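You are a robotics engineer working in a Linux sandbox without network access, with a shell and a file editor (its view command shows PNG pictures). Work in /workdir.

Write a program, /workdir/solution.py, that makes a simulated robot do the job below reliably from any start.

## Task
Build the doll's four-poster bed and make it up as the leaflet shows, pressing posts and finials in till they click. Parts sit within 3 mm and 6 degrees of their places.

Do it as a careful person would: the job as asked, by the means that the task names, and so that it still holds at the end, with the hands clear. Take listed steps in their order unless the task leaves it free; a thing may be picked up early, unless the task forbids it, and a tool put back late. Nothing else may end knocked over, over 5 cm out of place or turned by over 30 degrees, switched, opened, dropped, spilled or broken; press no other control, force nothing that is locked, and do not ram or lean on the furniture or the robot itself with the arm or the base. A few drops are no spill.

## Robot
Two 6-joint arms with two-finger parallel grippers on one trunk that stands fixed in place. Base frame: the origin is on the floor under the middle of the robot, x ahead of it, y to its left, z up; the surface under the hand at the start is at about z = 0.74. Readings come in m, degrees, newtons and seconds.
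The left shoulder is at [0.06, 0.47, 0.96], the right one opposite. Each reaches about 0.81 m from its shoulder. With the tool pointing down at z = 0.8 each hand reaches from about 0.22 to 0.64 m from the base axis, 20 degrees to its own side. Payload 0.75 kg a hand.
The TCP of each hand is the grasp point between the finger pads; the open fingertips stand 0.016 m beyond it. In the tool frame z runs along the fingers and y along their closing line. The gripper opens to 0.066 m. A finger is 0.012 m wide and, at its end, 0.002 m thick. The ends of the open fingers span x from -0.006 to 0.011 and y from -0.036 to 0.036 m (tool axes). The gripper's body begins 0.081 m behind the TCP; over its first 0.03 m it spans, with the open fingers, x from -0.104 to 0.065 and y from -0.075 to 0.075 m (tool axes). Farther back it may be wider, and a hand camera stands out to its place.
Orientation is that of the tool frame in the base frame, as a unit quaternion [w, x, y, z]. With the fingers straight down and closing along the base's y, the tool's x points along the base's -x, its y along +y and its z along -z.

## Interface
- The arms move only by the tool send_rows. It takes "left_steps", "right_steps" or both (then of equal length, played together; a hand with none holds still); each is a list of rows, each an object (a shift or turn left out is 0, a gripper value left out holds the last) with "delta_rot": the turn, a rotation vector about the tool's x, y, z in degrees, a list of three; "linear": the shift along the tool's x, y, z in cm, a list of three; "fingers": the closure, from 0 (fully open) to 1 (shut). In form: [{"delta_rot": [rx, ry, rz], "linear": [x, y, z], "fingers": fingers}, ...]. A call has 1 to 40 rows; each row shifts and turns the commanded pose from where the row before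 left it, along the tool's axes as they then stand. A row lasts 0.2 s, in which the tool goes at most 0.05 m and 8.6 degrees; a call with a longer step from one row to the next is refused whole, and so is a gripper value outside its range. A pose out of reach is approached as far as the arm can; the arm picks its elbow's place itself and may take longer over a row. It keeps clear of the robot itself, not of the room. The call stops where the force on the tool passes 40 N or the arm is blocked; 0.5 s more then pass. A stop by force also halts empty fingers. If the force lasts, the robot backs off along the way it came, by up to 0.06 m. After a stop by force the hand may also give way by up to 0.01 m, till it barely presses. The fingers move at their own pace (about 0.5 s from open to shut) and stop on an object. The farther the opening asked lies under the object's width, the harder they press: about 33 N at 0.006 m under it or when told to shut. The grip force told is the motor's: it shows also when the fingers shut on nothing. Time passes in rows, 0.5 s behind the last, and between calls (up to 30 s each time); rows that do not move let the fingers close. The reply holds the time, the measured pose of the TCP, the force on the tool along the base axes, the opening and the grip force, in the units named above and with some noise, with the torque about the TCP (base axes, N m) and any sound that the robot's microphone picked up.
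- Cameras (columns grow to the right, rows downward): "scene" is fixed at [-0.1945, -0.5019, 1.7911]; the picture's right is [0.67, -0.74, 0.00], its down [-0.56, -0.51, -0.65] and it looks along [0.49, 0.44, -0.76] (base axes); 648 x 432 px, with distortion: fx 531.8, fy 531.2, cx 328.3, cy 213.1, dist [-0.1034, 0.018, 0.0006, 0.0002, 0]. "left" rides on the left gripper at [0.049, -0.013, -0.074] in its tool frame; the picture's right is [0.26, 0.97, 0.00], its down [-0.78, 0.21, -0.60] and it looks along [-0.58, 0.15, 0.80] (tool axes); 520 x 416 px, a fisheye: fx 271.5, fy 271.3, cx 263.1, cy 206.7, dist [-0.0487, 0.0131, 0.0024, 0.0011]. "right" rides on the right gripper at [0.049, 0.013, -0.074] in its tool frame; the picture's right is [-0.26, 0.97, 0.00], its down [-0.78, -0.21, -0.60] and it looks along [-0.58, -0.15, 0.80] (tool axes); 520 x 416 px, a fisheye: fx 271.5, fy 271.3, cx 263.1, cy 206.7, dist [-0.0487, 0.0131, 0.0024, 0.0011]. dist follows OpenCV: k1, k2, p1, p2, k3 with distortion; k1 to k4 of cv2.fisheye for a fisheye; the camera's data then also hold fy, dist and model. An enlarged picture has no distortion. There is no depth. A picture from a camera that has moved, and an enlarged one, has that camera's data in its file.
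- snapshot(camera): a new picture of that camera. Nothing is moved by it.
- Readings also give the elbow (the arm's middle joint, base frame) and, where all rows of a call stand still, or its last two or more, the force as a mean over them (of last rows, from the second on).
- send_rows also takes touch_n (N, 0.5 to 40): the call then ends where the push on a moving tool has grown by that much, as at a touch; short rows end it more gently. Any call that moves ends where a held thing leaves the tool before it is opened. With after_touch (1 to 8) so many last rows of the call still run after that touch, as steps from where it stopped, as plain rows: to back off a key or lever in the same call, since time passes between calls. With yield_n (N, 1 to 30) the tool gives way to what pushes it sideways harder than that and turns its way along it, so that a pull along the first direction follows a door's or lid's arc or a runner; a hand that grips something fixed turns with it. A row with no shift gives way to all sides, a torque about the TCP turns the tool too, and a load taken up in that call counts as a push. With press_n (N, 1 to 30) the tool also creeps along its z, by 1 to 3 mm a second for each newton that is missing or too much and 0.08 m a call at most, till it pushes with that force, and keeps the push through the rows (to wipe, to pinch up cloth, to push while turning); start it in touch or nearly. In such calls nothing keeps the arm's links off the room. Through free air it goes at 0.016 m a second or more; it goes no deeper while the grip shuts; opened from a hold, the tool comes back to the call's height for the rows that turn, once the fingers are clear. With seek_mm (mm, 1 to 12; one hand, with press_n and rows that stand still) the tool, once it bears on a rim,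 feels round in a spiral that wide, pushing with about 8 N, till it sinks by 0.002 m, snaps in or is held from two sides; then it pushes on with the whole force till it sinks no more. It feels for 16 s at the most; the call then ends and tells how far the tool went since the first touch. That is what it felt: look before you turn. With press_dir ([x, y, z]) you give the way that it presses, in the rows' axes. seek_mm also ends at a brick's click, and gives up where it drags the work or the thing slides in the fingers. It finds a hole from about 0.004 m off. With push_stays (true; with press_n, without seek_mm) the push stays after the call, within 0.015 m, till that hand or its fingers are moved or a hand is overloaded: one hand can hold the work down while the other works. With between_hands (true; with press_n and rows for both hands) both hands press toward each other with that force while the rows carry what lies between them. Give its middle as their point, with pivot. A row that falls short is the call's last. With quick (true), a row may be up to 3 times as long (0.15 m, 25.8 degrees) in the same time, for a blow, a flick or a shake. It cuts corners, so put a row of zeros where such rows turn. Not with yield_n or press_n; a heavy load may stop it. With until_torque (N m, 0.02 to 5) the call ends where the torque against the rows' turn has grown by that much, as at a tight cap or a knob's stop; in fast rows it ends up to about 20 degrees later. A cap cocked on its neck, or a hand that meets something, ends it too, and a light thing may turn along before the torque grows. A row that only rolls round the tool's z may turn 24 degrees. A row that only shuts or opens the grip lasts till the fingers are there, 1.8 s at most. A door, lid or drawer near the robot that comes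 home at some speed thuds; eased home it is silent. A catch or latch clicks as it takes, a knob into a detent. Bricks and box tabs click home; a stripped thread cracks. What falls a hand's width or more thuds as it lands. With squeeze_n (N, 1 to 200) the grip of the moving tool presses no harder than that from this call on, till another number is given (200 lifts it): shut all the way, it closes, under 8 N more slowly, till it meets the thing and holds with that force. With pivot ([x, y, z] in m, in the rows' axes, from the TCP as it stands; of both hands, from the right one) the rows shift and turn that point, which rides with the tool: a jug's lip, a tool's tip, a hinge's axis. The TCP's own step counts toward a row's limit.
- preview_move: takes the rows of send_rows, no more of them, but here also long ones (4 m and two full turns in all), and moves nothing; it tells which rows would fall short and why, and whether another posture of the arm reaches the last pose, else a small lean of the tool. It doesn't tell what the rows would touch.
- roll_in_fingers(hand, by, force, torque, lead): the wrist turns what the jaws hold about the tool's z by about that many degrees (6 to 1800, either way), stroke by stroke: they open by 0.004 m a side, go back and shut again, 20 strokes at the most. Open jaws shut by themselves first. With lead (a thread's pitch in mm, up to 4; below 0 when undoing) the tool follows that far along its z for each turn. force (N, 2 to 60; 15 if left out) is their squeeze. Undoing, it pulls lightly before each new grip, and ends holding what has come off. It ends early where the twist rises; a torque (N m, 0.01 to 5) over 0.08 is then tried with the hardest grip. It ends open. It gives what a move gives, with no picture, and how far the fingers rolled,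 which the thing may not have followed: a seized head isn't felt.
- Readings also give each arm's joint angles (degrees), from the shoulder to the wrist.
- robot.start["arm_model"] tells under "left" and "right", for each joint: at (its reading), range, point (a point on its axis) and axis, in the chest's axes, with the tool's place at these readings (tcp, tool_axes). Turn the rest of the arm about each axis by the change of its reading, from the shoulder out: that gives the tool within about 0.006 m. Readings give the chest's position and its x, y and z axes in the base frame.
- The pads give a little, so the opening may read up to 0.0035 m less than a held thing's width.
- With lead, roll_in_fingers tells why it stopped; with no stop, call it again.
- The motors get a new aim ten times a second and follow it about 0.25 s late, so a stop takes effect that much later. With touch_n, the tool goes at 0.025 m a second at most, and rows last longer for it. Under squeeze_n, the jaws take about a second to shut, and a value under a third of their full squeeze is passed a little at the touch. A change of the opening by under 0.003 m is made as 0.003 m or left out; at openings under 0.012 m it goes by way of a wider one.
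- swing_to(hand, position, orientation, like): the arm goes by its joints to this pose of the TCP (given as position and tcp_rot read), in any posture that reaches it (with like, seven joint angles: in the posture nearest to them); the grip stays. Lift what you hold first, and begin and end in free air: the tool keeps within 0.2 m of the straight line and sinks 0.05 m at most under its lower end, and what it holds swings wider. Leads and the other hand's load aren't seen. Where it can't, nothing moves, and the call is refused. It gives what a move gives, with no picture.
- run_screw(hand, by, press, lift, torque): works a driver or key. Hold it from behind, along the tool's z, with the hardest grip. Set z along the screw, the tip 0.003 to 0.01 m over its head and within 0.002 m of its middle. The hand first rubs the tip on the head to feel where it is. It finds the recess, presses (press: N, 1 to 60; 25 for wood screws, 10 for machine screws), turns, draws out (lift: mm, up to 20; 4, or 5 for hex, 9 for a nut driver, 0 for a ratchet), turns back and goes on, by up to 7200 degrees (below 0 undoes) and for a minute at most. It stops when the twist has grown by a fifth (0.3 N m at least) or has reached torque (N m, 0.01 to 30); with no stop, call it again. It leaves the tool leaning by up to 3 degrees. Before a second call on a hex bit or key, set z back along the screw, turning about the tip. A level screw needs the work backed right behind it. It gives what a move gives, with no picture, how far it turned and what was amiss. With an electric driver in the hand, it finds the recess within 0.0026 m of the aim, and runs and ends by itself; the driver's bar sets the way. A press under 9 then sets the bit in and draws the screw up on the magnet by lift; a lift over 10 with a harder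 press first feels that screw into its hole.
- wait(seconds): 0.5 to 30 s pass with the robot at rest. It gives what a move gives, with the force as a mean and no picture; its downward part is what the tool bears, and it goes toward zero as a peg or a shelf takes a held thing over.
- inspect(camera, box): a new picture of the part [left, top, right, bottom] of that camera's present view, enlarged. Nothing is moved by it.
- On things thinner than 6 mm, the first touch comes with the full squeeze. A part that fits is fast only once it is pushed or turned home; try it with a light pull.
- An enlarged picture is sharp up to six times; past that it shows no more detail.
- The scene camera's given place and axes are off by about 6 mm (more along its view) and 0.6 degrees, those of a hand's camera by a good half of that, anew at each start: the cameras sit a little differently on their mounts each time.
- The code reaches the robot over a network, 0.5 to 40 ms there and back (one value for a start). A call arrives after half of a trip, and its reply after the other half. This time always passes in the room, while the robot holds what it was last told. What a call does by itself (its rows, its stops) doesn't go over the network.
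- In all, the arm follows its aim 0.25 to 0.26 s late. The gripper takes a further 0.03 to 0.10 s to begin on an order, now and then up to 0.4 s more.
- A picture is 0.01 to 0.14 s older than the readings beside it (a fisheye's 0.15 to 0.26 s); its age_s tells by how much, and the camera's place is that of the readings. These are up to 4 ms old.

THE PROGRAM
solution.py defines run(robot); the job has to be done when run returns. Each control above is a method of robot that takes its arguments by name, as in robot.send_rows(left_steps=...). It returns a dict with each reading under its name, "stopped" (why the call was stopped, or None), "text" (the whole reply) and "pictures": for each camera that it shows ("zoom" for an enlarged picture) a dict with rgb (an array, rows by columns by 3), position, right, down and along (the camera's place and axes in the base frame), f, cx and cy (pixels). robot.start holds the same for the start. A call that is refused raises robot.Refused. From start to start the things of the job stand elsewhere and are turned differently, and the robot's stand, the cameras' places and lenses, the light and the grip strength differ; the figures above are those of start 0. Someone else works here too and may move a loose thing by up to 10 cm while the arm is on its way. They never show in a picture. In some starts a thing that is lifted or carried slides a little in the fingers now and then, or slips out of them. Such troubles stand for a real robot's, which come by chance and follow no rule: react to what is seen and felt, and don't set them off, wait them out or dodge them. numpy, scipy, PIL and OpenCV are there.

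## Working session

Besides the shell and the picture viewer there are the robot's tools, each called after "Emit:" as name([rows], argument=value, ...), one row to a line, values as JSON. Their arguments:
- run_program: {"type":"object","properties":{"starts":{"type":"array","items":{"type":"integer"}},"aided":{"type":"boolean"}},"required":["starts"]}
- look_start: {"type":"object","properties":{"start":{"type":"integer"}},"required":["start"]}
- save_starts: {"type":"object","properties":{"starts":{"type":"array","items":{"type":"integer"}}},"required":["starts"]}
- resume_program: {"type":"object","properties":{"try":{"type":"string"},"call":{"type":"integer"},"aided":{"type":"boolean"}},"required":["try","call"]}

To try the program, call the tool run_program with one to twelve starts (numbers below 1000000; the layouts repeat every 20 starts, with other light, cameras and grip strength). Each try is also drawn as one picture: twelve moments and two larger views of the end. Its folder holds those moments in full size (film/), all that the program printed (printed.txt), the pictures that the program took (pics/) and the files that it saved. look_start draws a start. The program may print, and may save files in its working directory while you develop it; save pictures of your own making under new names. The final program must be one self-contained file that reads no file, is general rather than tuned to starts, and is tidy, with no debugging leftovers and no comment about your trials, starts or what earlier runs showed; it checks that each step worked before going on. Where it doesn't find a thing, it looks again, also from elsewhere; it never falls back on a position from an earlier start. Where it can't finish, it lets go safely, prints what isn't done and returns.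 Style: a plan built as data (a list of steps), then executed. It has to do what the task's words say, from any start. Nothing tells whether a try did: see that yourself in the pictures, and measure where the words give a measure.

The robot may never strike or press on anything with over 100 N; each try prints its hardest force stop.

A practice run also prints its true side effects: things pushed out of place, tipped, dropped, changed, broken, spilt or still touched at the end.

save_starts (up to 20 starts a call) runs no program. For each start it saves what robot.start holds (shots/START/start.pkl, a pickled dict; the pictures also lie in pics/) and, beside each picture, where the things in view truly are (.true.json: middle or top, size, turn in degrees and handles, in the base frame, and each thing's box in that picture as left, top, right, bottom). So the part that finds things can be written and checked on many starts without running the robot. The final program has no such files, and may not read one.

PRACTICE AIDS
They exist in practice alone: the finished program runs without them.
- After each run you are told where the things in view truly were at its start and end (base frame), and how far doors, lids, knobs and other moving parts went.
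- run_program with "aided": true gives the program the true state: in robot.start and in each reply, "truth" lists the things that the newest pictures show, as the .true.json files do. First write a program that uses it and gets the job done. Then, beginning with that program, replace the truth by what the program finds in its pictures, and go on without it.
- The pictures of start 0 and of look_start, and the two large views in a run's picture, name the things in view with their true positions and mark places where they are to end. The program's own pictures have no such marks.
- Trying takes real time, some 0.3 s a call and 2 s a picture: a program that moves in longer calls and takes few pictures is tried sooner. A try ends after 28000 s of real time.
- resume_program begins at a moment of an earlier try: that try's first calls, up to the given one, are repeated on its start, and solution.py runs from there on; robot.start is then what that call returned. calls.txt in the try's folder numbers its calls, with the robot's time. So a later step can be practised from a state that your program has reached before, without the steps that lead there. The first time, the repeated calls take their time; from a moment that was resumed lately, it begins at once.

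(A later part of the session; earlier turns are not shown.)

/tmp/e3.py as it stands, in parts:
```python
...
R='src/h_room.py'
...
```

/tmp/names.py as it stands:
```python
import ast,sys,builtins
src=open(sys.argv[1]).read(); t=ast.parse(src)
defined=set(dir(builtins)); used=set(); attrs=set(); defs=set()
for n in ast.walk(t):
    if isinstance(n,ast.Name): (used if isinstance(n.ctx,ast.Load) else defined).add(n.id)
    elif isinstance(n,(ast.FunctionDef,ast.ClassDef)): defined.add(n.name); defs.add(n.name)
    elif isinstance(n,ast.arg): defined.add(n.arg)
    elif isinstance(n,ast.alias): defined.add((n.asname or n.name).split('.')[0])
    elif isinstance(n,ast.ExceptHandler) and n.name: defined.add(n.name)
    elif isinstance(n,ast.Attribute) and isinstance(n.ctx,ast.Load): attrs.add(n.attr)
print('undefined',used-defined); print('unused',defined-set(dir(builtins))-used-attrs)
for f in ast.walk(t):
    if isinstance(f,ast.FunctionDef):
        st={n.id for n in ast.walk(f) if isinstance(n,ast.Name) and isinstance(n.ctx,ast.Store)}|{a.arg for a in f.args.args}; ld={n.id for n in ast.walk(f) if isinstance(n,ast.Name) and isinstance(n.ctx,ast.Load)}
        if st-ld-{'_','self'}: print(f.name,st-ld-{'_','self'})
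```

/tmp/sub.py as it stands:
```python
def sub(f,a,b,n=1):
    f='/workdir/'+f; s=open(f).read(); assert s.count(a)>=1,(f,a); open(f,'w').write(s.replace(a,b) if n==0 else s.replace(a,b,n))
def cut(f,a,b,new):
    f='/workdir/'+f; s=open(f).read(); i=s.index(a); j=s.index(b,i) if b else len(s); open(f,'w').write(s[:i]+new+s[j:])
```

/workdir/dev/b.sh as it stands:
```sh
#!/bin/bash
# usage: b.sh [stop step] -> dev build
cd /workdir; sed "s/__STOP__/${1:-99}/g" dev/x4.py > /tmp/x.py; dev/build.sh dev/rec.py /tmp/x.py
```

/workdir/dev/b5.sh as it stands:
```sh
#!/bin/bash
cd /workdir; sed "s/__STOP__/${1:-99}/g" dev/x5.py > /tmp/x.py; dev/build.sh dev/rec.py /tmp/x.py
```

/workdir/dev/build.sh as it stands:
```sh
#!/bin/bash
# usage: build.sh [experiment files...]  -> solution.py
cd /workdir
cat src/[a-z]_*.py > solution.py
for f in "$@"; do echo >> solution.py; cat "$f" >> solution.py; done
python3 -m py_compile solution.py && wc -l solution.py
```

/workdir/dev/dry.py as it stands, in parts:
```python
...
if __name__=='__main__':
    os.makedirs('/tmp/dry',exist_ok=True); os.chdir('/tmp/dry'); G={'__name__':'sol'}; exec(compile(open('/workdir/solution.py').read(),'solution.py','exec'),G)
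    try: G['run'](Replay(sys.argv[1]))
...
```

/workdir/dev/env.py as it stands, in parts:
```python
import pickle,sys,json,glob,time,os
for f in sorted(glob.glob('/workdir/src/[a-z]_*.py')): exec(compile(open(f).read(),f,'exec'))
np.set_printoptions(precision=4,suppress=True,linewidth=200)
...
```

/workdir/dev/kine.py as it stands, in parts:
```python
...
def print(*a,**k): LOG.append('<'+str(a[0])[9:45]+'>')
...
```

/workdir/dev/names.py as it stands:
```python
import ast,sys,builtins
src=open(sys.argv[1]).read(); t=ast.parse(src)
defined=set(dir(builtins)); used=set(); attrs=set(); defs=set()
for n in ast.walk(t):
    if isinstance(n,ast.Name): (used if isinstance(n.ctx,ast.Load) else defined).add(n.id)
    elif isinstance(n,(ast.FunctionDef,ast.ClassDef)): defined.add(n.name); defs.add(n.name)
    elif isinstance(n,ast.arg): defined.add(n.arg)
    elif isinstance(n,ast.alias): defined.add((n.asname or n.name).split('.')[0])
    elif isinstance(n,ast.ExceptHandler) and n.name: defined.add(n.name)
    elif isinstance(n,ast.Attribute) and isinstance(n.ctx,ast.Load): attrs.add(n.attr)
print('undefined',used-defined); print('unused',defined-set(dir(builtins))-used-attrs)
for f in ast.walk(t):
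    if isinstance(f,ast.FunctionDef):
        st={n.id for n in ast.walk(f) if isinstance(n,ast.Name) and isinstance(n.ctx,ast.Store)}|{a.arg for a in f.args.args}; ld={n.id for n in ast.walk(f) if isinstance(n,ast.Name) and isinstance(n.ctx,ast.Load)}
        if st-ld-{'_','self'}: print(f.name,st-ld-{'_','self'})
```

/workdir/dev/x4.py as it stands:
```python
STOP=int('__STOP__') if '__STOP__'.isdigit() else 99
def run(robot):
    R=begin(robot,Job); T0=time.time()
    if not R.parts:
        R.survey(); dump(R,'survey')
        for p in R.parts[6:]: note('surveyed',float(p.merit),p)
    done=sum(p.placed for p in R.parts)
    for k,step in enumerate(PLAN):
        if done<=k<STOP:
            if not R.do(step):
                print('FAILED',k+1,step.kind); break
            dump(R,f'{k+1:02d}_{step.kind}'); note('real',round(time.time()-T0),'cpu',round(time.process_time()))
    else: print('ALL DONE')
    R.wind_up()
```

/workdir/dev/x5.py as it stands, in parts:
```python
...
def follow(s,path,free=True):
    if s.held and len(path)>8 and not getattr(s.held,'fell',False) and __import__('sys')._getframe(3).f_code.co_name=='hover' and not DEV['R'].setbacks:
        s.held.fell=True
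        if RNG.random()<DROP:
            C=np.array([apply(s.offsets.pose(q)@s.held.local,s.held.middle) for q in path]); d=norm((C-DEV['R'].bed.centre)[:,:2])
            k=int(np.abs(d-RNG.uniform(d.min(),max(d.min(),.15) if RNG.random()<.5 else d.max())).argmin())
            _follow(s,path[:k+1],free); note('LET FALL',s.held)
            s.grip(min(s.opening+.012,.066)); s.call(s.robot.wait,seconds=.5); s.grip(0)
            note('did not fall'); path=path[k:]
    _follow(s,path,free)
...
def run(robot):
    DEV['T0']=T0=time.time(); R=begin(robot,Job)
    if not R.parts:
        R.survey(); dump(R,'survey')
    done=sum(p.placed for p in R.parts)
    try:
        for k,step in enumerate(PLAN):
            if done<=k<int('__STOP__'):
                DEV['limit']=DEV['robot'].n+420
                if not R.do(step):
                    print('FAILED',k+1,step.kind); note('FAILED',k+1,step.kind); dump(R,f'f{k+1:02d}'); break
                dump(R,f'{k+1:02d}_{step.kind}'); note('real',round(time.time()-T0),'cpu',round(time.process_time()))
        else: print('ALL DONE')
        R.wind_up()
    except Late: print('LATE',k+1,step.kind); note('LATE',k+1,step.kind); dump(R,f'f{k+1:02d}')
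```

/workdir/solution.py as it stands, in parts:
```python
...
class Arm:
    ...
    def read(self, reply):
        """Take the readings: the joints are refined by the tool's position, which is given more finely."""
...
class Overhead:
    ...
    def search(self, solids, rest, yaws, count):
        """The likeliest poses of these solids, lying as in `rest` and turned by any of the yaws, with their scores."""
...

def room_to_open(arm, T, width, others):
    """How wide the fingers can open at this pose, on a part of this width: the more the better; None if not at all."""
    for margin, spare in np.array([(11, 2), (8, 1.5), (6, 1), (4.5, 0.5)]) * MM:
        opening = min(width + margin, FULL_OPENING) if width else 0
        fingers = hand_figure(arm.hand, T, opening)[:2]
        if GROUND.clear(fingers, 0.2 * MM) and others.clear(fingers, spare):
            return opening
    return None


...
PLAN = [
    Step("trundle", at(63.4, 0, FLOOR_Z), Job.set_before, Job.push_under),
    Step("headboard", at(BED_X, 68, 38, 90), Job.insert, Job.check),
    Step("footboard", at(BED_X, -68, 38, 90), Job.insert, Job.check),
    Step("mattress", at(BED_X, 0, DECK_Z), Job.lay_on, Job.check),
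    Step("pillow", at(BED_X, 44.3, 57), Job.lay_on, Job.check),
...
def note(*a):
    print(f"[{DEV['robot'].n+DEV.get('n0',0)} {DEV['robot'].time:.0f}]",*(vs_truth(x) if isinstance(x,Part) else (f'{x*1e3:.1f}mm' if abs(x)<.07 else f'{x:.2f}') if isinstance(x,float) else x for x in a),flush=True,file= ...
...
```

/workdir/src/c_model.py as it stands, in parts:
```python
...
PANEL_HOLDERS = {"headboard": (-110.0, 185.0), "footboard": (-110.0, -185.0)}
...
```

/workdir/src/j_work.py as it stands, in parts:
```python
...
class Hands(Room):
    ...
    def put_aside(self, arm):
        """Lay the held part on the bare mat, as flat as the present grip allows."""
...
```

```bash
cd /workdir; export OMP_NUM_THREADS=1 OPENBLAS_NUM_THREADS=1; tail -n +60 dev/kine.py; dev/b.sh; python3 dev/names.py; (time python3 dev/kine.py 33 35) > /tmp/k1.txt 2>&1 & (cd /workdir; time python3 dev/kine.py 36 38) > /tmp/k2.txt 2>&1; wait; cat /tmp/k1.txt /tmp/k2.txt
```

```text
    R.parts=[true_part(t,O) for t in tr if t['name'] in KIND]
    for k,(x,y) in PANEL_HOLDERS.items():
        if not any(p.kind==k for p in R.parts): R.parts.append(Part(k,at(x,y,0),1))
    for x,y in POST_HOLDERS:
        if not any(norm(p.centre[:2]-[x*MM,y*MM])<.01 for p in R.parts): R.parts.append(Part('post',at(x,y,0),1))
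    return R
def test(start):
    global ATTEMPTS; ATTEMPTS=2
    R=room_for(start); LOG.clear(); T0=time.time()
    for step in PLAN:
        LOG.append('|'+step.kind[:3])
        ps=[p for p in R.parts if p.kind==step.kind and not p.placed]
        if not ps: LOG.append('?'); continue
        if not R.do(step):
            LOG.append('FAIL'); p=ps[0]
            for a in R.arms:
                if a.held: a.release()
            p.local,p.parent,p.placed=step.place,R.bed,True
    R.wind_up()
    builtins.print(start,' '.join(LOG),G['calls'],G['rows'],round(time.time()-T0),flush=True)
if __name__=='__main__':
    import multiprocessing as mp
    with mp.Pool(2) as P: P.map(test,[int(a) for a in sys.argv[1:]] or range(20),1)
2466 solution.py
35 |tru r0.3(10>10) |hea l0.4(30>30) |foo r0.3(15>15) |mat l3.6(40>40) |pil l3.7(20>21) |qui l0.1(10>10) r1.4(20>20) |pos r0.6(50>50) pr0.3 |pos r0.8(50>50) pl0.3 |pos r0.5(50>50) pr0.2 |pos r0.6(50>50) pl0.2 |can r0.4(30>30) |fin l0.5(0>0) r1.2(20>70) pr0.3 |fin l1.3(20>70) pl0.3 |fin r2.4(32>60) pr0.2 |fin r1.5(10>80) pl0.2 378 2642 315
33 |tru r0.5(20>20) |hea l0.3(15>15) r6.9(65>65) |foo r0.6(30>30) |mat l1.3(30>30) r3.6(30>38) |pil l0.3(10>10) r4.0(40>44) |qui NUDGEl1.5 l1.0(30>30) r3.5(30>32) |pos r0.6(50>50) pr0.3 |pos r2.7(60>60) pr1.4 |pos r0.6(50>50) pr0.3 |pos r0.7(50>50) pr0.3 |can r1.9(40>40) |fin l1.2(30>30) r1.4(20>70) pr0.3 |fin l1.3(16>10) l2.4(20>70) pr1.3 |fin r1.4(0>90) pr0.3 |fin r1.8(30>60) pl0.3 434 2925 422

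real	7m4.274s
user	6m57.599s
sys	0m2.207s
36 |tru l0.3(10>10) |hea l0.3(15>15) |foo r0.4(30>30) |mat l2.0(40>40) |pil l2.0(20>20) |qui l1.7(30>30) |pos r0.6(50>50) pr0.3 |pos r1.7(60>60) pl0.3 |pos r0.5(50>50) pr0.3 |pos r0.6(50>50) pl0.2 |can r1.3(40>40) |fin l1.6(16>16) r1.2(20>70) pr0.3 |fin l1.5(20>70) pl0.2 |fin r1.5(10>80) pr0.2 |fin ? 333 2202 263
38 |tru r0.9(40>40) |hea l1.9(45>45) |foo r1.0(45>45) |mat l0.8(30>30) r4.7(40>47) |pil l0.3(10>10) r6.3(40>53) |qui l0.6(30>30) r4.6(30>38) |pos r0.6(50>50) pr0.3 |pos r3.4(80>16) l2.2(30>60) pl0.7 |pos r0.6(50>50) pr0.3 |pos r1.4(60>60) pl0.3 |can r2.7(40>40) |fin l0.7(0>0) r1.5(20>70) pr0.3 |fin l2.2(16>80) pl0.5 |fin r1.6(0>90) pr0.2 |fin r1.5(30>60) pl0.3 415 2896 459

real	7m41.224s
user	7m3.237s
sys	0m2.836sTraceback (most recent call last):
  File "/workdir/dev/names.py", line 2, in <module>
    src=open(sys.argv[1]).read(); t=ast.parse(src)
             ~~~~~~~~^^^
IndexError: list index out of range
```

```bash
cd /workdir; cat dev/names.py; cat dev/dry.py; cat > dev/final.py <<'EOF'
# builds the tidy solution.py: src without the note(...) lines and without the names that only they use
import ast,glob,re,sys
text=''.join(open(f).read() for f in sorted(glob.glob('/workdir/src/[a-z]_*.py')))
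text=open('/workdir/src/header.txt').read()+''.join(l for l in text.splitlines(True) if not l.lstrip().startswith('note('))
lines=text.split('\n')
for fn in ast.walk(ast.parse(text)):
    if isinstance(fn,ast.FunctionDef):
        for name in ('miss','seen'):
            ev=sorted((n.lineno,isinstance(n.ctx,ast.Store)) for n in ast.walk(fn) if isinstance(n,ast.Name) and n.id==name)
            for k,(ln,store) in enumerate(ev):
                if store and not any(not s for l,s in ev[k+1:k+2]) and not any(l==ln and not s for l,s in ev) and re.match(rf'\s*{name} = (arm\.settle|self\.look)\(',lines[ln-1]):
                    lines[ln-1]=lines[ln-1].replace(f'{name} = ','',1); print('dropped',fn.name,lines[ln-1].strip()[:70])
text='\n'.join(lines)
assert not re.search(r'\b(note|fmt|open|pickle)\(',text.replace('room_to_open(',''))
open(sys.argv[1] if len(sys.argv)>1 else '/workdir/solution.py','w').write(text); print(len(lines),'lines')
EOF
cat > src/header.txt <<'EOF'
"""Builds the doll's four-poster bed and makes it up, in the leaflet's order; see PLAN at the end.

The arms' readings are too rough for this work, so everything goes by the hand cameras: the kit is modelled
as convex solids, whose edges are fitted to the pictures to find the parts, the bed and the hands themselves.
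Each step finds its part, chooses a grip that suits both ends of the move, puts the part in while the other
hand's camera looks on, and checks that it sits or has clicked. After any trouble the step is begun anew.
"""
EOF
python3 dev/final.py /tmp/final.py; python3 dev/names.py /tmp/final.py; python3 -m pyflakes /tmp/final.py 2>&1 | head
```

```text
import ast,sys,builtins
src=open(sys.argv[1]).read(); t=ast.parse(src)
defined=set(dir(builtins)); used=set(); attrs=set(); defs=set()
for n in ast.walk(t):
    if isinstance(n,ast.Name): (used if isinstance(n.ctx,ast.Load) else defined).add(n.id)
    elif isinstance(n,(ast.FunctionDef,ast.ClassDef)): defined.add(n.name); defs.add(n.name)
    elif isinstance(n,ast.arg): defined.add(n.arg)
    elif isinstance(n,ast.alias): defined.add((n.asname or n.name).split('.')[0])
    elif isinstance(n,ast.ExceptHandler) and n.name: defined.add(n.name)
    elif isinstance(n,ast.Attribute) and isinstance(n.ctx,ast.Load): attrs.add(n.attr)
print('undefined',used-defined); print('unused',defined-set(dir(builtins))-used-attrs)
for f in ast.walk(t):
    if isinstance(f,ast.FunctionDef):
        st={n.id for n in ast.walk(f) if isinstance(n,ast.Name) and isinstance(n.ctx,ast.Store)}|{a.arg for a in f.args.args}; ld={n.id for n in ast.walk(f) if isinstance(n,ast.Name) and isinstance(n.ctx,ast.Load)}
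        if st-ld-{'_','self'}: print(f.name,st-ld-{'_','self'})
# replays recorded replies through solution.py (arguments are ignored)
import sys,pickle,os,numpy as np
def calls(run):
    f=open(f'/workdir/runs/{run}/calls.pkl','rb'); L=[]
    while True:
        try: L.append(pickle.load(f))
        except EOFError: return L
class End(BaseException): pass
class Replay:
    class Refused(Exception): pass
    def __init__(s,run): s.L=calls(run); s.start=s.L[0][2]; s.i=0
    def __getattr__(s,name):
        def call(**k):
            s.i+=1
            if s.i>=len(s.L): raise End('end of record')
            n,a,r=s.L[s.i]
            if n!=name or a.get('camera')!=k.get('camera'): raise End(f'call {s.i}: {name} but recorded {n}')
            if isinstance(r,str): raise s.Refused(r)
            return r
        return call
if __name__=='__main__':
    os.makedirs('/tmp/dry',exist_ok=True); os.chdir('/tmp/dry'); G={'__name__':'sol'}; exec(compile(open('/workdir/solution.py').read(),'solution.py','exec'),G)
    try: G['run'](Replay(sys.argv[1]))
    except End as e: print(e)
dropped take_up arm.settle(part.pose @ grip, TIP, 0.02, 1.0 * MM, tries=3)
dropped insert arm.settle(self.on_bed(place, depth + 1.5 * MM) @ inv(part.local), par
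dropped insert self.look([arm, arm.other], marks, part)
dropped lay_on arm.settle(self.on_bed(place, rails + 0.5 * MM) @ inv(part.local), par
dropped press_home arm.settle(shifted(stance, 2.5 * MM * Z), EDGE, 0.01, 1.3 * MM, 3)
dropped press_home self.look([arm, arm.other], np.r_[part.marks, around], part, ROUGHLY[2
2343 lines
undefined set()
unused {'run', '_'}
python3.13: No module named pyflakes
```

```bash
cd /workdir; sed -e 's/if RNG.random()<DROP:/if s.held.kind in PANEL_HOLDERS and RNG.random()<DROP:/' -e 's/^DROP=.3/DROP=.2/' -e "s/dump(R,f'f{k+1:02d}'); break/dump(R,f'f{k+1:02d}'); skip(R,step); continue/" dev/x5.py > dev/x6.py; cat >> dev/x6.py <<'EOF'
def skip(R,step):
    if step.kind not in PANEL_HOLDERS: raise Late
    for a in R.arms:
        with contextlib.suppress(Trouble):
            if a.held: R.put_aside(a)
EOF
sed 's/x5/x6/' dev/b5.sh > dev/b6.sh; chmod +x dev/b6.sh; dev/b6.sh; cp -r src /tmp/src_036
```

```text
2493 solution.py
```

Emit:
run_program(starts=[120,124,125,126,127,128,130,133,134,135,136,138], aided=true)

```text
start 120: the program ran to its end; ended at 2157 s after 1108 calls; force stops 0; side effects: none; picture: runs/036_start120/film.png
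truly, at the start (base frame, m): linen trundle middle [0.392, 0.094, 0.758], turned 71.0 degrees; headboard middle [0.39, 0.255, 0.777], turned -90.0 degrees; footboard middle [0.39, -0.115, 0.766], turned -90.0 degrees; striped mattress middle [0.555, 0.458, 0.758], turned -99.0 degrees; patchwork quilt middle [0.657, 0.339, 0.753], turned 158.0 degrees; bed pillow middle [0.427, 0.258, 0.755], turned -12.0 degrees; canopy frame middle [0.487, -0.133, 0.757], turned -105.0 degrees; bed post middle [0.595, -0.095, 0.808], turned -90.0 degrees; bed post middle [0.595, -0.153, 0.808], turned -90.0 degrees; bed post middle [0.595, -0.211, 0.808], turned -90.0 degrees; bed post middle [0.595, -0.269, 0.808], turned -90.0 degrees; brass finial middle [0.332, 0.303, 0.748], turned -167.0 degrees; brass finial middle [0.467, 0.417, 0.755], turned -20.0 degrees; brass finial middle [0.456, -0.021, 0.755], turned 33.0 degrees; brass finial middle [0.309, -0.235, 0.746], turned 125.0 degrees; grey project board middle [0.5, 0.07, 0.751], turned -90.0 degrees
truly, at the end (base frame, m): linen trundle middle [0.56, 0.073, 0.776], turned -90.0 degrees; headboard middle [0.571, 0.144, 0.815], turned 180.0 degrees; footboard middle [0.571, 0.006, 0.804], turned 180.0 degrees; striped mattress middle [0.572, 0.076, 0.797], turned 89.0 degrees; patchwork quilt middle [0.571, 0.057, 0.81], turned 89.0 degrees; bed pillow middle [0.571, 0.118, 0.812], turned 90.0 degrees; canopy frame middle [0.571, 0.074, 0.906], turned -90.0 degrees; bed post middle [0.606, 0.006, 0.847], turned -29.0 degrees; bed post middle [0.607, 0.142, 0.847], turned -134.0 degrees; bed post middle [0.534, 0.006, 0.847], turned -44.0 degrees; bed post middle [0.535, 0.142, 0.847], turned -6.0 degrees; brass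 finial middle [0.535, 0.006, 0.92], turned -175.0 degrees; brass finial middle [0.607, 0.142, 0.92], turned 95.0 degrees; brass finial middle [0.607, 0.006, 0.92], turned 136.0 degrees; brass finial middle [0.535, 0.142, 0.92], turned 111.0 degrees
Trouble: no grip brings the finial to its place.
ALL DONE

start 124: the program ran to its end; ended at 2408 s after 1065 calls; force stops 0; side effects: none; picture: runs/036_start124/film.png
truly, at the start (base frame, m): linen trundle middle [0.403, 0.048, 0.758], turned -170.0 degrees; headboard middle [0.39, 0.205, 0.777], turned -90.0 degrees; footboard middle [0.39, -0.165, 0.766], turned -90.0 degrees; striped mattress middle [0.47, 0.225, 0.758], turned -90.0 degrees; patchwork quilt middle [0.663, 0.311, 0.753], turned 14.0 degrees; bed pillow middle [0.338, 0.256, 0.755], turned -111.0 degrees; canopy frame middle [0.49, -0.21, 0.757], turned -90.0 degrees; bed post middle [0.595, -0.145, 0.808], turned -90.0 degrees; bed post middle [0.595, -0.203, 0.808], turned -90.0 degrees; bed post middle [0.595, -0.261, 0.808], turned -90.0 degrees; bed post middle [0.595, -0.319, 0.808], turned -90.0 degrees; brass finial middle [0.415, 0.403, 0.755], turned 115.0 degrees; brass finial middle [0.535, 0.343, 0.755], turned 0.0 degrees; brass finial middle [0.377, -0.118, 0.755], turned -149.0 degrees; brass finial middle [0.409, -0.248, 0.755], turned -103.0 degrees; grey project board middle [0.5, 0.02, 0.751], turned -90.0 degrees
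truly, at the end (base frame, m): linen trundle middle [0.564, 0.02, 0.776], turned -90.0 degrees; headboard middle [0.418, 0.121, 0.776], turned -122.0 degrees; footboard middle [0.576, -0.048, 0.804], turned 180.0 degrees; striped mattress middle [0.577, 0.019, 0.797], turned -90.0 degrees; patchwork quilt middle [0.576, 0.003, 0.81], turned -90.0 degrees; bed pillow middle [0.577, 0.063, 0.812], turned 90.0 degrees; canopy frame middle [0.576, 0.02, 0.906], turned -90.0 degrees; bed post middle [0.613, -0.049, 0.847], turned -62.0 degrees; bed post middle [0.613, 0.087, 0.847], turned -141.0 degrees; bed post middle [0.541, -0.049, 0.847], turned -44.0 degrees; bed post middle [0.541, 0.087, 0.847], turned 26.0 degrees; brass finial middle [0.613, 0.088, 0.92], turned 94.0 degrees; brass finial middle [0.612, -0.048, 0.92], turned 146.0 degrees; brass finial middle [0.54, -0.048, 0.92], turned -41.0 degrees; brass finial middle [0.541, 0.088, 0.92], turned -114.0 degrees
Trouble: the headboard has slipped out of the fingers.
Trouble: no grip brings the headboard to its place.
Trouble: no grip brings the headboard to its place.
Trouble: no grip brings the headboard to its place.
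Trouble: no grip brings the headboard to its place.
Trouble: no grip brings the headboard to its place.
Trouble: no grip brings the headboard to its place.
Trouble: no grip brings the headboard to its place.
Trouble: no grip brings the headboard to its place.
Trouble: no grip brings the headboard to its place.
FAILED 2 headboard
ALL DONE

start 125: the program ran to its end; ended at 1861 s after 1058 calls; force stops 0; side effects: none; picture: runs/036_start125/film.png
truly, at the start (base frame, m): linen trundle middle [0.378, 0.058, 0.758], turned -21.0 degrees; headboard middle [0.39, 0.155, 0.777], turned -90.0 degrees; footboard middle [0.39, -0.215, 0.766], turned -90.0 degrees; striped mattress middle [0.631, 0.305, 0.758], turned -35.0 degrees; patchwork quilt middle [0.51, 0.219, 0.753], turned 68.0 degrees; bed pillow middle [0.383, 0.342, 0.755], turned 175.0 degrees; canopy frame middle [0.517, -0.351, 0.757], turned 83.0 degrees; bed post middle [0.595, -0.195, 0.808], turned -90.0 degrees; bed post middle [0.595, -0.253, 0.808], turned -90.0 degrees; bed post middle [0.595, -0.311, 0.808], turned -90.0 degrees; bed post middle [0.595, -0.369, 0.808], turned -90.0 degrees; brass finial middle [0.349, 0.169, 0.755], turned 42.0 degrees; brass finial middle [0.497, 0.336, 0.755], turned -59.0 degrees; brass finial middle [0.458, -0.217, 0.755], turned -96.0 degrees; grey project board middle [0.5, -0.03, 0.751], turned -90.0 degrees; bed frame middle [0.554, -0.03, 0.774], turned -90.0 degrees
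truly, at the end (base frame, m): linen trundle middle [0.565, -0.029, 0.776], turned -90.0 degrees; headboard middle [0.576, 0.039, 0.815], turned 180.0 degrees; footboard middle [0.577, -0.097, 0.804], turned 0.0 degrees; striped mattress middle [0.576, -0.031, 0.797], turned -90.0 degrees; patchwork quilt middle [0.576, -0.045, 0.81], turned 90.0 degrees; bed pillow middle [0.575, 0.015, 0.812], turned -90.0 degrees; canopy frame middle [0.576, -0.029, 0.906], turned 90.0 degrees; bed post middle [0.613, -0.097, 0.847], turned -60.0 degrees; bed post middle [0.612, 0.039, 0.847], turned -32.0 degrees; bed post middle [0.541, -0.097, 0.847], turned -59.0 degrees; bed post middle [0.54, 0.039, 0.847], turned -15.0 degrees; brass finial middle [0.539, 0.038, 0.92], turned 70.0 degrees; brass finial middle [0.612, -0.097, 0.92], turned -96.0 degrees; brass finial middle [0.611, 0.039, 0.92], turned -131.0 degrees; brass finial middle [0.54, -0.098, 0.92], turned -163.0 degrees
Trouble: the headboard has slipped out of the fingers.
ALL DONE

start 126: the program ran to its end; ended at 1797 s after 960 calls; force stops 0; side effects: none; picture: runs/036_start126/film.png
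truly, at the start (base frame, m): linen trundle middle [0.376, 0.11, 0.758], turned -94.0 degrees; headboard middle [0.39, 0.205, 0.777], turned -90.0 degrees; footboard middle [0.39, -0.165, 0.766], turned -90.0 degrees; striped mattress middle [0.47, 0.225, 0.758], turned -90.0 degrees; patchwork quilt middle [0.623, 0.2, 0.753], turned 77.0 degrees; bed pillow middle [0.506, 0.389, 0.755], turned 66.0 degrees; canopy frame middle [0.508, -0.222, 0.757], turned -70.0 degrees; bed post middle [0.595, -0.145, 0.808], turned -90.0 degrees; bed post middle [0.595, -0.203, 0.808], turned -90.0 degrees; bed post middle [0.595, -0.261, 0.808], turned -90.0 degrees; bed post middle [0.595, -0.319, 0.808], turned -90.0 degrees; brass finial middle [0.622, 0.35, 0.755], turned 12.0 degrees; brass finial middle [0.601, 0.398, 0.755], turned 120.0 degrees; brass finial middle [0.391, 0.002, 0.755], turned 140.0 degrees; brass finial middle [0.626, -0.319, 0.755], turned -99.0 degrees; grey project board middle [0.5, 0.02, 0.751], turned -90.0 degrees
truly, at the end (base frame, m): linen trundle middle [0.563, 0.02, 0.776], turned -90.0 degrees; headboard middle [0.574, 0.088, 0.815], turned -180.0 degrees; footboard middle [0.574, -0.048, 0.804], turned 180.0 degrees; striped mattress middle [0.575, 0.02, 0.797], turned -90.0 degrees; patchwork quilt middle [0.574, 0.004, 0.81], turned 90.0 degrees; bed pillow middle [0.574, 0.064, 0.812], turned 90.0 degrees; canopy frame middle [0.574, 0.021, 0.906], turned -90.0 degrees; bed post middle [0.61, -0.048, 0.847], turned -15.0 degrees; bed post middle [0.61, 0.088, 0.847], turned -139.0 degrees; bed post middle [0.538, -0.048, 0.847], turned 46.0 degrees; bed post middle [0.538, 0.088, 0.847], turned -100.0 degrees; brass finial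 middle [0.61, 0.089, 0.92], turned 116.0 degrees; brass finial middle [0.61, -0.047, 0.92], turned 146.0 degrees; brass finial middle [0.538, -0.047, 0.92], turned -143.0 degrees; brass finial middle [0.538, 0.089, 0.92], turned 133.0 degrees
ALL DONE

start 127: the program ran to its end; ended at 1526 s after 865 calls; force stops 0; side effects: none; picture: runs/036_start127/film.png
truly, at the start (base frame, m): linen trundle middle [0.347, -0.08, 0.758], turned -90.0 degrees; headboard middle [0.34, 0.105, 0.777], turned -90.0 degrees; footboard middle [0.34, -0.265, 0.766], turned -90.0 degrees; striped mattress middle [0.42, 0.125, 0.758], turned -90.0 degrees; patchwork quilt middle [0.474, 0.246, 0.753], turned -24.0 degrees; bed pillow middle [0.298, 0.058, 0.755], turned 170.0 degrees; canopy frame middle [0.447, -0.29, 0.757], turned -84.0 degrees; bed post middle [0.545, -0.245, 0.808], turned -90.0 degrees; bed post middle [0.545, -0.303, 0.808], turned -90.0 degrees; bed post middle [0.545, -0.361, 0.808], turned -90.0 degrees; bed post middle [0.545, -0.419, 0.808], turned -90.0 degrees; brass finial middle [0.528, 0.171, 0.755], turned 163.0 degrees; brass finial middle [0.479, 0.319, 0.746], turned -151.0 degrees; brass finial middle [0.6, -0.284, 0.755], turned -2.0 degrees; brass finial middle [0.517, -0.448, 0.755], turned 136.0 degrees; grey project board middle [0.45, -0.08, 0.751], turned -90.0 degrees
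truly, at the end (base frame, m): linen trundle middle [0.513, -0.079, 0.776], turned -90.0 degrees; headboard middle [0.525, -0.01, 0.815], turned -180.0 degrees; footboard middle [0.525, -0.148, 0.804], turned 0.0 degrees; striped mattress middle [0.525, -0.079, 0.797], turned -90.0 degrees; patchwork quilt middle [0.525, -0.097, 0.81], turned -90.0 degrees; bed pillow middle [0.525, -0.035, 0.812], turned 90.0 degrees; canopy frame middle [0.525, -0.08, 0.906], turned 90.0 degrees; bed post middle [0.561, -0.148, 0.847], turned -75.0 degrees; bed post middle [0.561, -0.012, 0.847], turned -28.0 degrees; bed post middle [0.489, -0.148, 0.847], turned 103.0 degrees; bed post middle [0.489, -0.012, 0.847], turned -1.0 degrees; brass finial middle [0.56, -0.011, 0.92], turned 95.0 degrees; brass finial middle [0.561, -0.147, 0.92], turned -37.0 degrees; brass finial middle [0.488, -0.012, 0.92], turned -146.0 degrees; brass finial middle [0.489, -0.148, 0.92], turned -108.0 degrees
Trouble: the headboard has slid in the fingers.
ALL DONE

start 128: the program ran to its end; ended at 2093 s after 1111 calls; force stops 0; side effects: none; picture: runs/036_start128/film.png
truly, at the start (base frame, m): linen trundle middle [0.397, 0.02, 0.758], turned -90.0 degrees; headboard middle [0.39, 0.205, 0.777], turned -90.0 degrees; footboard middle [0.39, -0.165, 0.766], turned -90.0 degrees; striped mattress middle [0.472, 0.296, 0.758], turned 69.0 degrees; patchwork quilt middle [0.628, 0.2, 0.753], turned -90.0 degrees; bed pillow middle [0.347, 0.113, 0.755], turned -99.0 degrees; canopy frame middle [0.498, -0.242, 0.757], turned -63.0 degrees; bed post middle [0.595, -0.145, 0.808], turned -90.0 degrees; bed post middle [0.595, -0.203, 0.808], turned -90.0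 degrees; bed post middle [0.595, -0.261, 0.808], turned -90.0 degrees; bed post middle [0.595, -0.319, 0.808], turned -90.0 degrees; brass finial middle [0.546, 0.316, 0.755], turned 104.0 degrees; brass finial middle [0.414, 0.101, 0.755], turned -117.0 degrees; brass finial middle [0.36, -0.22, 0.755], turned -53.0 degrees; brass finial middle [0.328, -0.112, 0.746], turned -118.0 degrees; grey project board middle [0.5, 0.02, 0.751], turned -90.0 degrees
truly, at the end (base frame, m): linen trundle middle [0.563, 0.02, 0.776], turned -90.0 degrees; headboard middle [0.575, 0.09, 0.815], turned -180.0 degrees; footboard middle [0.575, -0.048, 0.804], turned 0.0 degrees; striped mattress middle [0.575, 0.02, 0.797], turned 91.0 degrees; patchwork quilt middle [0.575, 0.004, 0.81], turned -90.0 degrees; bed pillow middle [0.575, 0.065, 0.812], turned 90.0 degrees; canopy frame middle [0.574, 0.02, 0.906], turned -90.0 degrees; bed post middle [0.611, -0.047, 0.847], turned -14.0 degrees; bed post middle [0.61, 0.089, 0.847], turned -145.0 degrees; bed post middle [0.539, -0.048, 0.847], turned 46.0 degrees; bed post middle [0.538, 0.088, 0.847], turned -133.0 degrees; brass finial middle [0.539, -0.048, 0.92], turned 148.0 degrees; brass finial middle [0.611, -0.048, 0.92], turned 161.0 degrees; brass finial middle [0.61, 0.088, 0.92], turned 135.0 degrees; brass finial middle [0.538, 0.088, 0.92], turned 124.0 degrees
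Trouble: the footboard has slipped out of the fingers.
Trouble: the footboard has slipped out of the fingers.
Trouble: the footboard is not in the fingers.
ALL DONE

start 130: the program ran to its end; ended at 1753 s after 979 calls; force stops 0; side effects: none; picture: runs/036_start130/film.png
truly, at the start (base frame, m): linen trundle middle [0.406, -0.102, 0.758], turned 180.0 degrees; headboard middle [0.39, 0.155, 0.777], turned -90.0 degrees; footboard middle [0.39, -0.215, 0.766], turned -90.0 degrees; striped mattress middle [0.395, 0.014, 0.758], turned 30.0 degrees; patchwork quilt middle [0.457, 0.26, 0.753], turned 92.0 degrees; bed pillow middle [0.333, 0.18, 0.753], turned 112.0 degrees; canopy frame middle [0.463, -0.352, 0.757], turned -85.0 degrees; bed post middle [0.595, -0.195, 0.808], turned -90.0 degrees; bed post middle [0.595, -0.253, 0.808], turned -90.0 degrees; bed post middle [0.595, -0.311, 0.808], turned -90.0 degrees; bed post middle [0.595, -0.369, 0.808], turned -90.0 degrees; brass finial middle [0.352, 0.223, 0.755], turned 31.0 degrees; brass finial middle [0.394, 0.094, 0.755], turned -45.0 degrees; brass finial middle [0.328, -0.433, 0.746], turned 85.0 degrees; grey project board middle [0.5, -0.03, 0.751], turned -90.0 degrees; bed frame middle [0.554, -0.03, 0.774], turned -90.0 degrees
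truly, at the end (base frame, m): linen trundle middle [0.564, -0.029, 0.776], turned -90.0 degrees; headboard middle [0.577, 0.041, 0.815], turned 0.0 degrees; footboard middle [0.576, -0.098, 0.804], turned 0.0 degrees; striped mattress middle [0.578, -0.03, 0.797], turned 90.0 degrees; patchwork quilt middle [0.576, -0.046, 0.81], turned -90.0 degrees; bed pillow middle [0.576, 0.015, 0.812], turned -89.0 degrees; canopy frame middle [0.577, -0.029, 0.906], turned -90.0 degrees; bed post middle [0.613, -0.097, 0.847], turned -20.0 degrees; bed post middle [0.612, 0.039, 0.847], turned -30.0 degrees; bed post middle [0.541, -0.097, 0.847], turned 47.0 degrees; bed post middle [0.54, 0.038, 0.847], turned -140.0 degrees; brass finial middle [0.541, -0.097, 0.92], turned 140.0 degrees; brass finial middle [0.541, 0.039, 0.92], turned 70.0 degrees; brass finial middle [0.613, -0.097, 0.92], turned -114.0 degrees; brass finial middle [0.613, 0.039, 0.92], turned -149.0 degrees
ALL DONE

start 133: the program ran to its end; ended at 2363 s after 1112 calls; force stops 0; side effects: none; picture: runs/036_start133/film.png
truly, at the start (base frame, m): linen trundle middle [0.461, -0.057, 0.758], turned -80.0 degrees; headboard middle [0.44, 0.105, 0.777], turned -90.0 degrees; footboard middle [0.44, -0.265, 0.766], turned -90.0 degrees; striped mattress middle [0.52, 0.125, 0.758], turned -90.0 degrees; patchwork quilt middle [0.642, 0.293, 0.753], turned -116.0 degrees; bed pillow middle [0.517, 0.247, 0.755], turned 80.0 degrees; canopy frame middle [0.54, -0.31, 0.757], turned -90.0 degrees; bed post middle [0.645, -0.245, 0.808], turned -90.0 degrees; bed post middle [0.645, -0.303, 0.808], turned -90.0 degrees; bed post middle [0.645, -0.361, 0.808], turned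 -90.0 degrees; bed post middle [0.645, -0.419, 0.808], turned -90.0 degrees; brass finial middle [0.578, 0.269, 0.755], turned 38.0 degrees; brass finial middle [0.587, 0.182, 0.755], turned -89.0 degrees; brass finial middle [0.46, -0.135, 0.755], turned -7.0 degrees; brass finial middle [0.476, -0.403, 0.755], turned 38.0 degrees; grey project board middle [0.55, -0.08, 0.751], turned -90.0 degrees
truly, at the end (base frame, m): linen trundle middle [0.614, -0.08, 0.776], turned -90.0 degrees; headboard middle [0.626, -0.012, 0.815], turned 180.0 degrees; footboard middle [0.502, -0.189, 0.76], turned 1.0 degrees; striped mattress middle [0.626, -0.08, 0.797], turned -90.0 degrees; patchwork quilt middle [0.625, -0.097, 0.81], turned -90.0 degrees; bed pillow middle [0.626, -0.035, 0.812], turned 90.0 degrees; canopy frame middle [0.626, -0.08, 0.906], turned -90.0 degrees; bed post middle [0.661, -0.148, 0.847], turned -76.0 degrees; bed post middle [0.662, -0.012, 0.847], turned -19.0 degrees; bed post middle [0.589, -0.148, 0.847], turned -59.0 degrees; bed post middle [0.59, -0.012, 0.847], turned -90.0 degrees; brass finial middle [0.59, -0.148, 0.92], turned -104.0 degrees; brass finial middle [0.662, -0.012, 0.92], turned 149.0 degrees; brass finial middle [0.662, -0.148, 0.92], turned -85.0 degrees; brass finial middle [0.59, -0.012, 0.92], turned -179.0 degrees
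Trouble: the footboard has slipped out of the fingers.
Trouble: no grip brings the footboard to its place.
Trouble: no grip brings the footboard to its place.
Trouble: no grip brings the footboard to its place.
Trouble: no grip brings the footboard to its place.
Trouble: no grip brings the footboard to its place.
Trouble: no grip brings the footboard to its place.
Trouble: no grip brings the footboard to its place.
Trouble: no grip brings the footboard to its place.
Trouble: no grip brings the footboard to its place.
FAILED 3 footboard
ALL DONE

start 134: the program ran to its end; ended at 1778 s after 999 calls; force stops 0; side effects: none; picture: runs/036_start134/film.png
truly, at the start (base frame, m): linen trundle middle [0.383, 0.022, 0.758], turned 150.0 degrees; headboard middle [0.39, 0.255, 0.777], turned -90.0 degrees; footboard middle [0.39, -0.115, 0.766], turned -90.0 degrees; striped mattress middle [0.498, 0.459, 0.758], turned -176.0 degrees; patchwork quilt middle [0.567, 0.328, 0.753], turned 26.0 degrees; bed pillow middle [0.596, 0.431, 0.755], turned -137.0 degrees; canopy frame middle [0.521, -0.333, 0.754], turned -94.0 degrees; bed post middle [0.595, -0.095, 0.808], turned -90.0 degrees; bed post middle [0.595, -0.153, 0.808], turned -90.0 degrees; bed post middle [0.595, -0.211, 0.808], turned -90.0 degrees; bed post middle [0.595, -0.269, 0.808], turned -90.0 degrees; brass finial middle [0.414, 0.319, 0.755], turned 72.0 degrees; brass finial middle [0.42, 0.248, 0.755], turned -108.0 degrees; brass finial middle [0.355, -0.229, 0.755], turned -109.0 degrees; grey project board middle [0.5, 0.07, 0.751], turned -90.0 degrees; bed frame middle [0.554, 0.07, 0.774], turned -90.0 degrees
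truly, at the end (base frame, m): linen trundle middle [0.562, 0.07, 0.776], turned -90.0 degrees; headboard middle [0.574, 0.14, 0.815], turned 0.0 degrees; footboard middle [0.574, 0.002, 0.804], turned -180.0 degrees; striped mattress middle [0.575, 0.072, 0.797], turned -90.0 degrees; patchwork quilt middle [0.574, 0.054, 0.81], turned -90.0 degrees; bed pillow middle [0.574, 0.114, 0.812], turned 90.0 degrees; canopy frame middle [0.574, 0.07, 0.906], turned 90.0 degrees; bed post middle [0.61, 0.002, 0.847], turned -31.0 degrees; bed post middle [0.61, 0.138, 0.847], turned -123.0 degrees; bed post middle [0.538, 0.002, 0.847], turned -44.0 degrees; bed post middle [0.538, 0.138, 0.847], turned -1.0 degrees; brass finial middle [0.538, 0.138, 0.92], turned -177.0 degrees; brass finial middle [0.61, 0.002, 0.92], turned -162.0 degrees; brass finial middle [0.61, 0.138, 0.92], turned 45.0 degrees; brass finial middle [0.538, 0.002, 0.92], turned -149.0 degrees
Trouble: the headboard is not where it was.
Trouble: the pillow is not where it was.
ALL DONE

start 135: the program ran to its end; ended at 1716 s after 959 calls; force stops 0; side effects: none; picture: runs/036_start135/film.png
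truly, at the start (base frame, m): linen trundle middle [0.318, -0.092, 0.758], turned 82.0 degrees; headboard middle [0.34, 0.155, 0.777], turned -90.0 degrees; footboard middle [0.34, -0.215, 0.766], turned -90.0 degrees; striped mattress middle [0.413, 0.205, 0.758], turned -54.0 degrees; patchwork quilt middle [0.555, 0.32, 0.753], turned -6.0 degrees; bed pillow middle [0.578, 0.134, 0.755], turned 103.0 degrees; canopy frame middle [0.436, -0.283, 0.757], turned 7.0 degrees; bed post middle [0.545, -0.195, 0.808], turned -90.0 degrees; bed post middle [0.545, -0.253, 0.808], turned -90.0 degrees; bed post middle [0.545, -0.311, 0.808], turned -90.0 degrees; bed post middle [0.545, -0.369, 0.808], turned -90.0 degrees; brass finial middle [0.305, 0.215, 0.755], turned -176.0 degrees; brass finial middle [0.559, 0.261, 0.755], turned -179.0 degrees; brass finial middle [0.405, -0.425, 0.75], turned -118.0 degrees; brass finial middle [0.438, -0.367, 0.755], turned -150.0 degrees; grey project board middle [0.45, -0.03, 0.751], turned -90.0 degrees
truly, at the end (base frame, m): linen trundle middle [0.512, -0.029, 0.776], turned -90.0 degrees; headboard middle [0.525, 0.038, 0.815], turned -180.0 degrees; footboard middle [0.525, -0.097, 0.804], turned 0.0 degrees; striped mattress middle [0.525, -0.03, 0.797], turned -90.0 degrees; patchwork quilt middle [0.524, -0.047, 0.81], turned -90.0 degrees; bed pillow middle [0.525, 0.015, 0.812], turned 90.0 degrees; canopy frame middle [0.524, -0.03, 0.906], turned 90.0 degrees; bed post middle [0.561, -0.097, 0.847], turned -59.0 degrees; bed post middle [0.56, 0.039, 0.847], turned -17.0 degrees; bed post middle [0.489, -0.098, 0.847], turned -63.0 degrees; bed post middle [0.488, 0.038, 0.847], turned 177.0 degrees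; brass finial middle [0.56, 0.038, 0.92], turned 119.0 degrees; brass finial middle [0.56, -0.098, 0.92], turned -95.0 degrees; brass finial middle [0.488, 0.038, 0.92], turned -120.0 degrees; brass finial middle [0.488, -0.098, 0.92], turned -36.0 degrees
ALL DONE

start 136: the program ran to its end; ended at 2808 s after 1203 calls; force stops 0; side effects: bed finial0 on the floor; picture: runs/036_start136/film.png
truly, at the start (base frame, m): linen trundle middle [0.317, 0.11, 0.758], turned -92.0 degrees; headboard middle [0.34, 0.205, 0.777], turned -90.0 degrees; footboard middle [0.34, -0.165, 0.766], turned -90.0 degrees; striped mattress middle [0.425, 0.323, 0.758], turned -145.0 degrees; patchwork quilt middle [0.51, 0.187, 0.753], turned -170.0 degrees; bed pillow middle [0.597, 0.326, 0.755], turned 105.0 degrees; canopy frame middle [0.455, -0.31, 0.757], turned 79.0 degrees; bed post middle [0.545, -0.145, 0.808], turned -90.0 degrees; bed post middle [0.545, -0.203, 0.808], turned -90.0 degrees; bed post middle [0.545, -0.261, 0.808], turned -90.0 degrees; bed post middle [0.545, -0.319, 0.808], turned -90.0 degrees; brass finial middle [0.286, 0.341, 0.75], turned -171.0 degrees; brass finial middle [0.579, 0.242, 0.755], turned 90.0 degrees; brass finial middle [0.408, -0.115, 0.755], turned 88.0 degrees; brass finial middle [0.592, -0.246, 0.755], turned -139.0 degrees; grey project board middle [0.45, 0.02, 0.751], turned -90.0 degrees
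truly, at the end (base frame, m): linen trundle middle [0.512, 0.02, 0.776], turned -90.0 degrees; headboard middle [0.524, 0.088, 0.815], turned 180.0 degrees; footboard middle [0.524, -0.047, 0.804], turned 0.0 degrees; striped mattress middle [0.525, 0.02, 0.797], turned -90.0 degrees; patchwork quilt middle [0.523, 0.004, 0.81], turned 90.0 degrees; bed pillow middle [0.524, 0.065, 0.812], turned 90.0 degrees; canopy frame middle [0.524, 0.021, 0.906], turned 90.0 degrees; bed post middle [0.559, -0.048, 0.847], turned -76.0 degrees; bed post middle [0.56, 0.088, 0.847], turned -50.0 degrees; bed post middle [0.487, -0.047, 0.847], turned 55.0 degrees; bed post middle [0.488, 0.089, 0.847], turned -159.0 degrees; brass finial middle [-0.572, 0.334, 0.006], turned -86.0 degrees; brass finial middle [0.56, -0.047, 0.92], turned 143.0 degrees; brass finial middle [0.56, 0.089, 0.92], turned 168.0 degrees; brass finial middle [0.488, -0.047, 0.92], turned -76.0 degrees; bed frame middle [0.503, 0.021, 0.774], turned -90.0 degrees
Trouble: the finial has slipped out of the fingers.
Trouble: the finial is nowhere to be seen.
Trouble: the finial is nowhere to be seen.
LATE 15 finial

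start 138: the program ran to its end; ended at 2848 s after 1032 calls; force stops 0; side effects: bed post3 on the floor; picture: runs/036_start138/film.png
truly, at the start (base frame, m): linen trundle middle [0.414, -0.104, 0.758], turned -116.0 degrees; headboard middle [0.44, 0.155, 0.777], turned -90.0 degrees; footboard middle [0.44, -0.215, 0.766], turned -90.0 degrees; striped mattress middle [0.567, 0.15, 0.758], turned 25.0 degrees; patchwork quilt middle [0.489, 0.352, 0.753], turned -117.0 degrees; bed pillow middle [0.461, 0.222, 0.755], turned -79.0 degrees; canopy frame middle [0.553, -0.234, 0.757], turned -104.0 degrees; bed post middle [0.645, -0.195, 0.808], turned -90.0 degrees; bed post middle [0.645, -0.253, 0.808], turned -90.0 degrees; bed post middle [0.645, -0.311, 0.808], turned -90.0 degrees; bed post middle [0.645, -0.369, 0.808], turned -90.0 degrees; brass finial middle [0.398, 0.1, 0.755], turned 52.0 degrees; brass finial middle [0.463, 0.126, 0.755], turned 10.0 degrees; brass finial middle [0.38, -0.424, 0.746], turned 176.0 degrees; brass finial middle [0.428, -0.401, 0.755], turned 92.0 degrees; grey project board middle [0.55, -0.03, 0.751], turned -90.0 degrees
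truly, at the end (base frame, m): linen trundle middle [0.612, -0.031, 0.776], turned -89.0 degrees; headboard middle [0.623, 0.037, 0.815], turned 1.0 degrees; footboard middle [0.567, -0.161, 0.765], turned 95.0 degrees; striped mattress middle [0.625, -0.032, 0.797], turned -89.0 degrees; patchwork quilt middle [0.622, -0.048, 0.81], turned -89.0 degrees; bed pillow middle [0.623, 0.014, 0.812], turned 91.0 degrees; canopy frame middle [0.553, -0.234, 0.757], turned -104.0 degrees; bed post middle [0.661, -0.098, 0.847], turned -39.0 degrees; bed post middle [0.659, 0.038, 0.847], turned -84.0 degrees; bed post middle [0.589, -0.099, 0.847], turned -57.0 degrees; bed post middle [0.384, -0.032, 0.006], turned 77.0 degrees; brass finial middle [0.398, 0.1, 0.755], turned 52.0 degrees; brass finial middle [0.463, 0.126, 0.755], turned 11.0 degrees; brass finial middle [0.38, -0.424, 0.746], turned 176.0 degrees; brass finial middle [0.428, -0.401, 0.755], turned 92.0 degrees; bed frame middle [0.603, -0.031, 0.774], turned -89.0 degrees
Trouble: the footboard has slipped out of the fingers.
Trouble: the footboard is not where it was.
Trouble: no grip brings the footboard to its place.
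Trouble: no grip brings the footboard to its place.
Trouble: no grip brings the footboard to its place.
Trouble: no grip brings the footboard to its place.
Trouble: no grip brings the footboard to its place.
Trouble: no grip brings the footboard to its place.
Trouble: the footboard is not where it was.
Trouble: no grip brings the footboard to its place.
FAILED 3 footboard
Trouble: the post does not go in.
Trouble: the right hand does not get where it should.
Trouble: the post has slid in the fingers.
Trouble: the post is nowhere to be seen.
LATE 10 post
```

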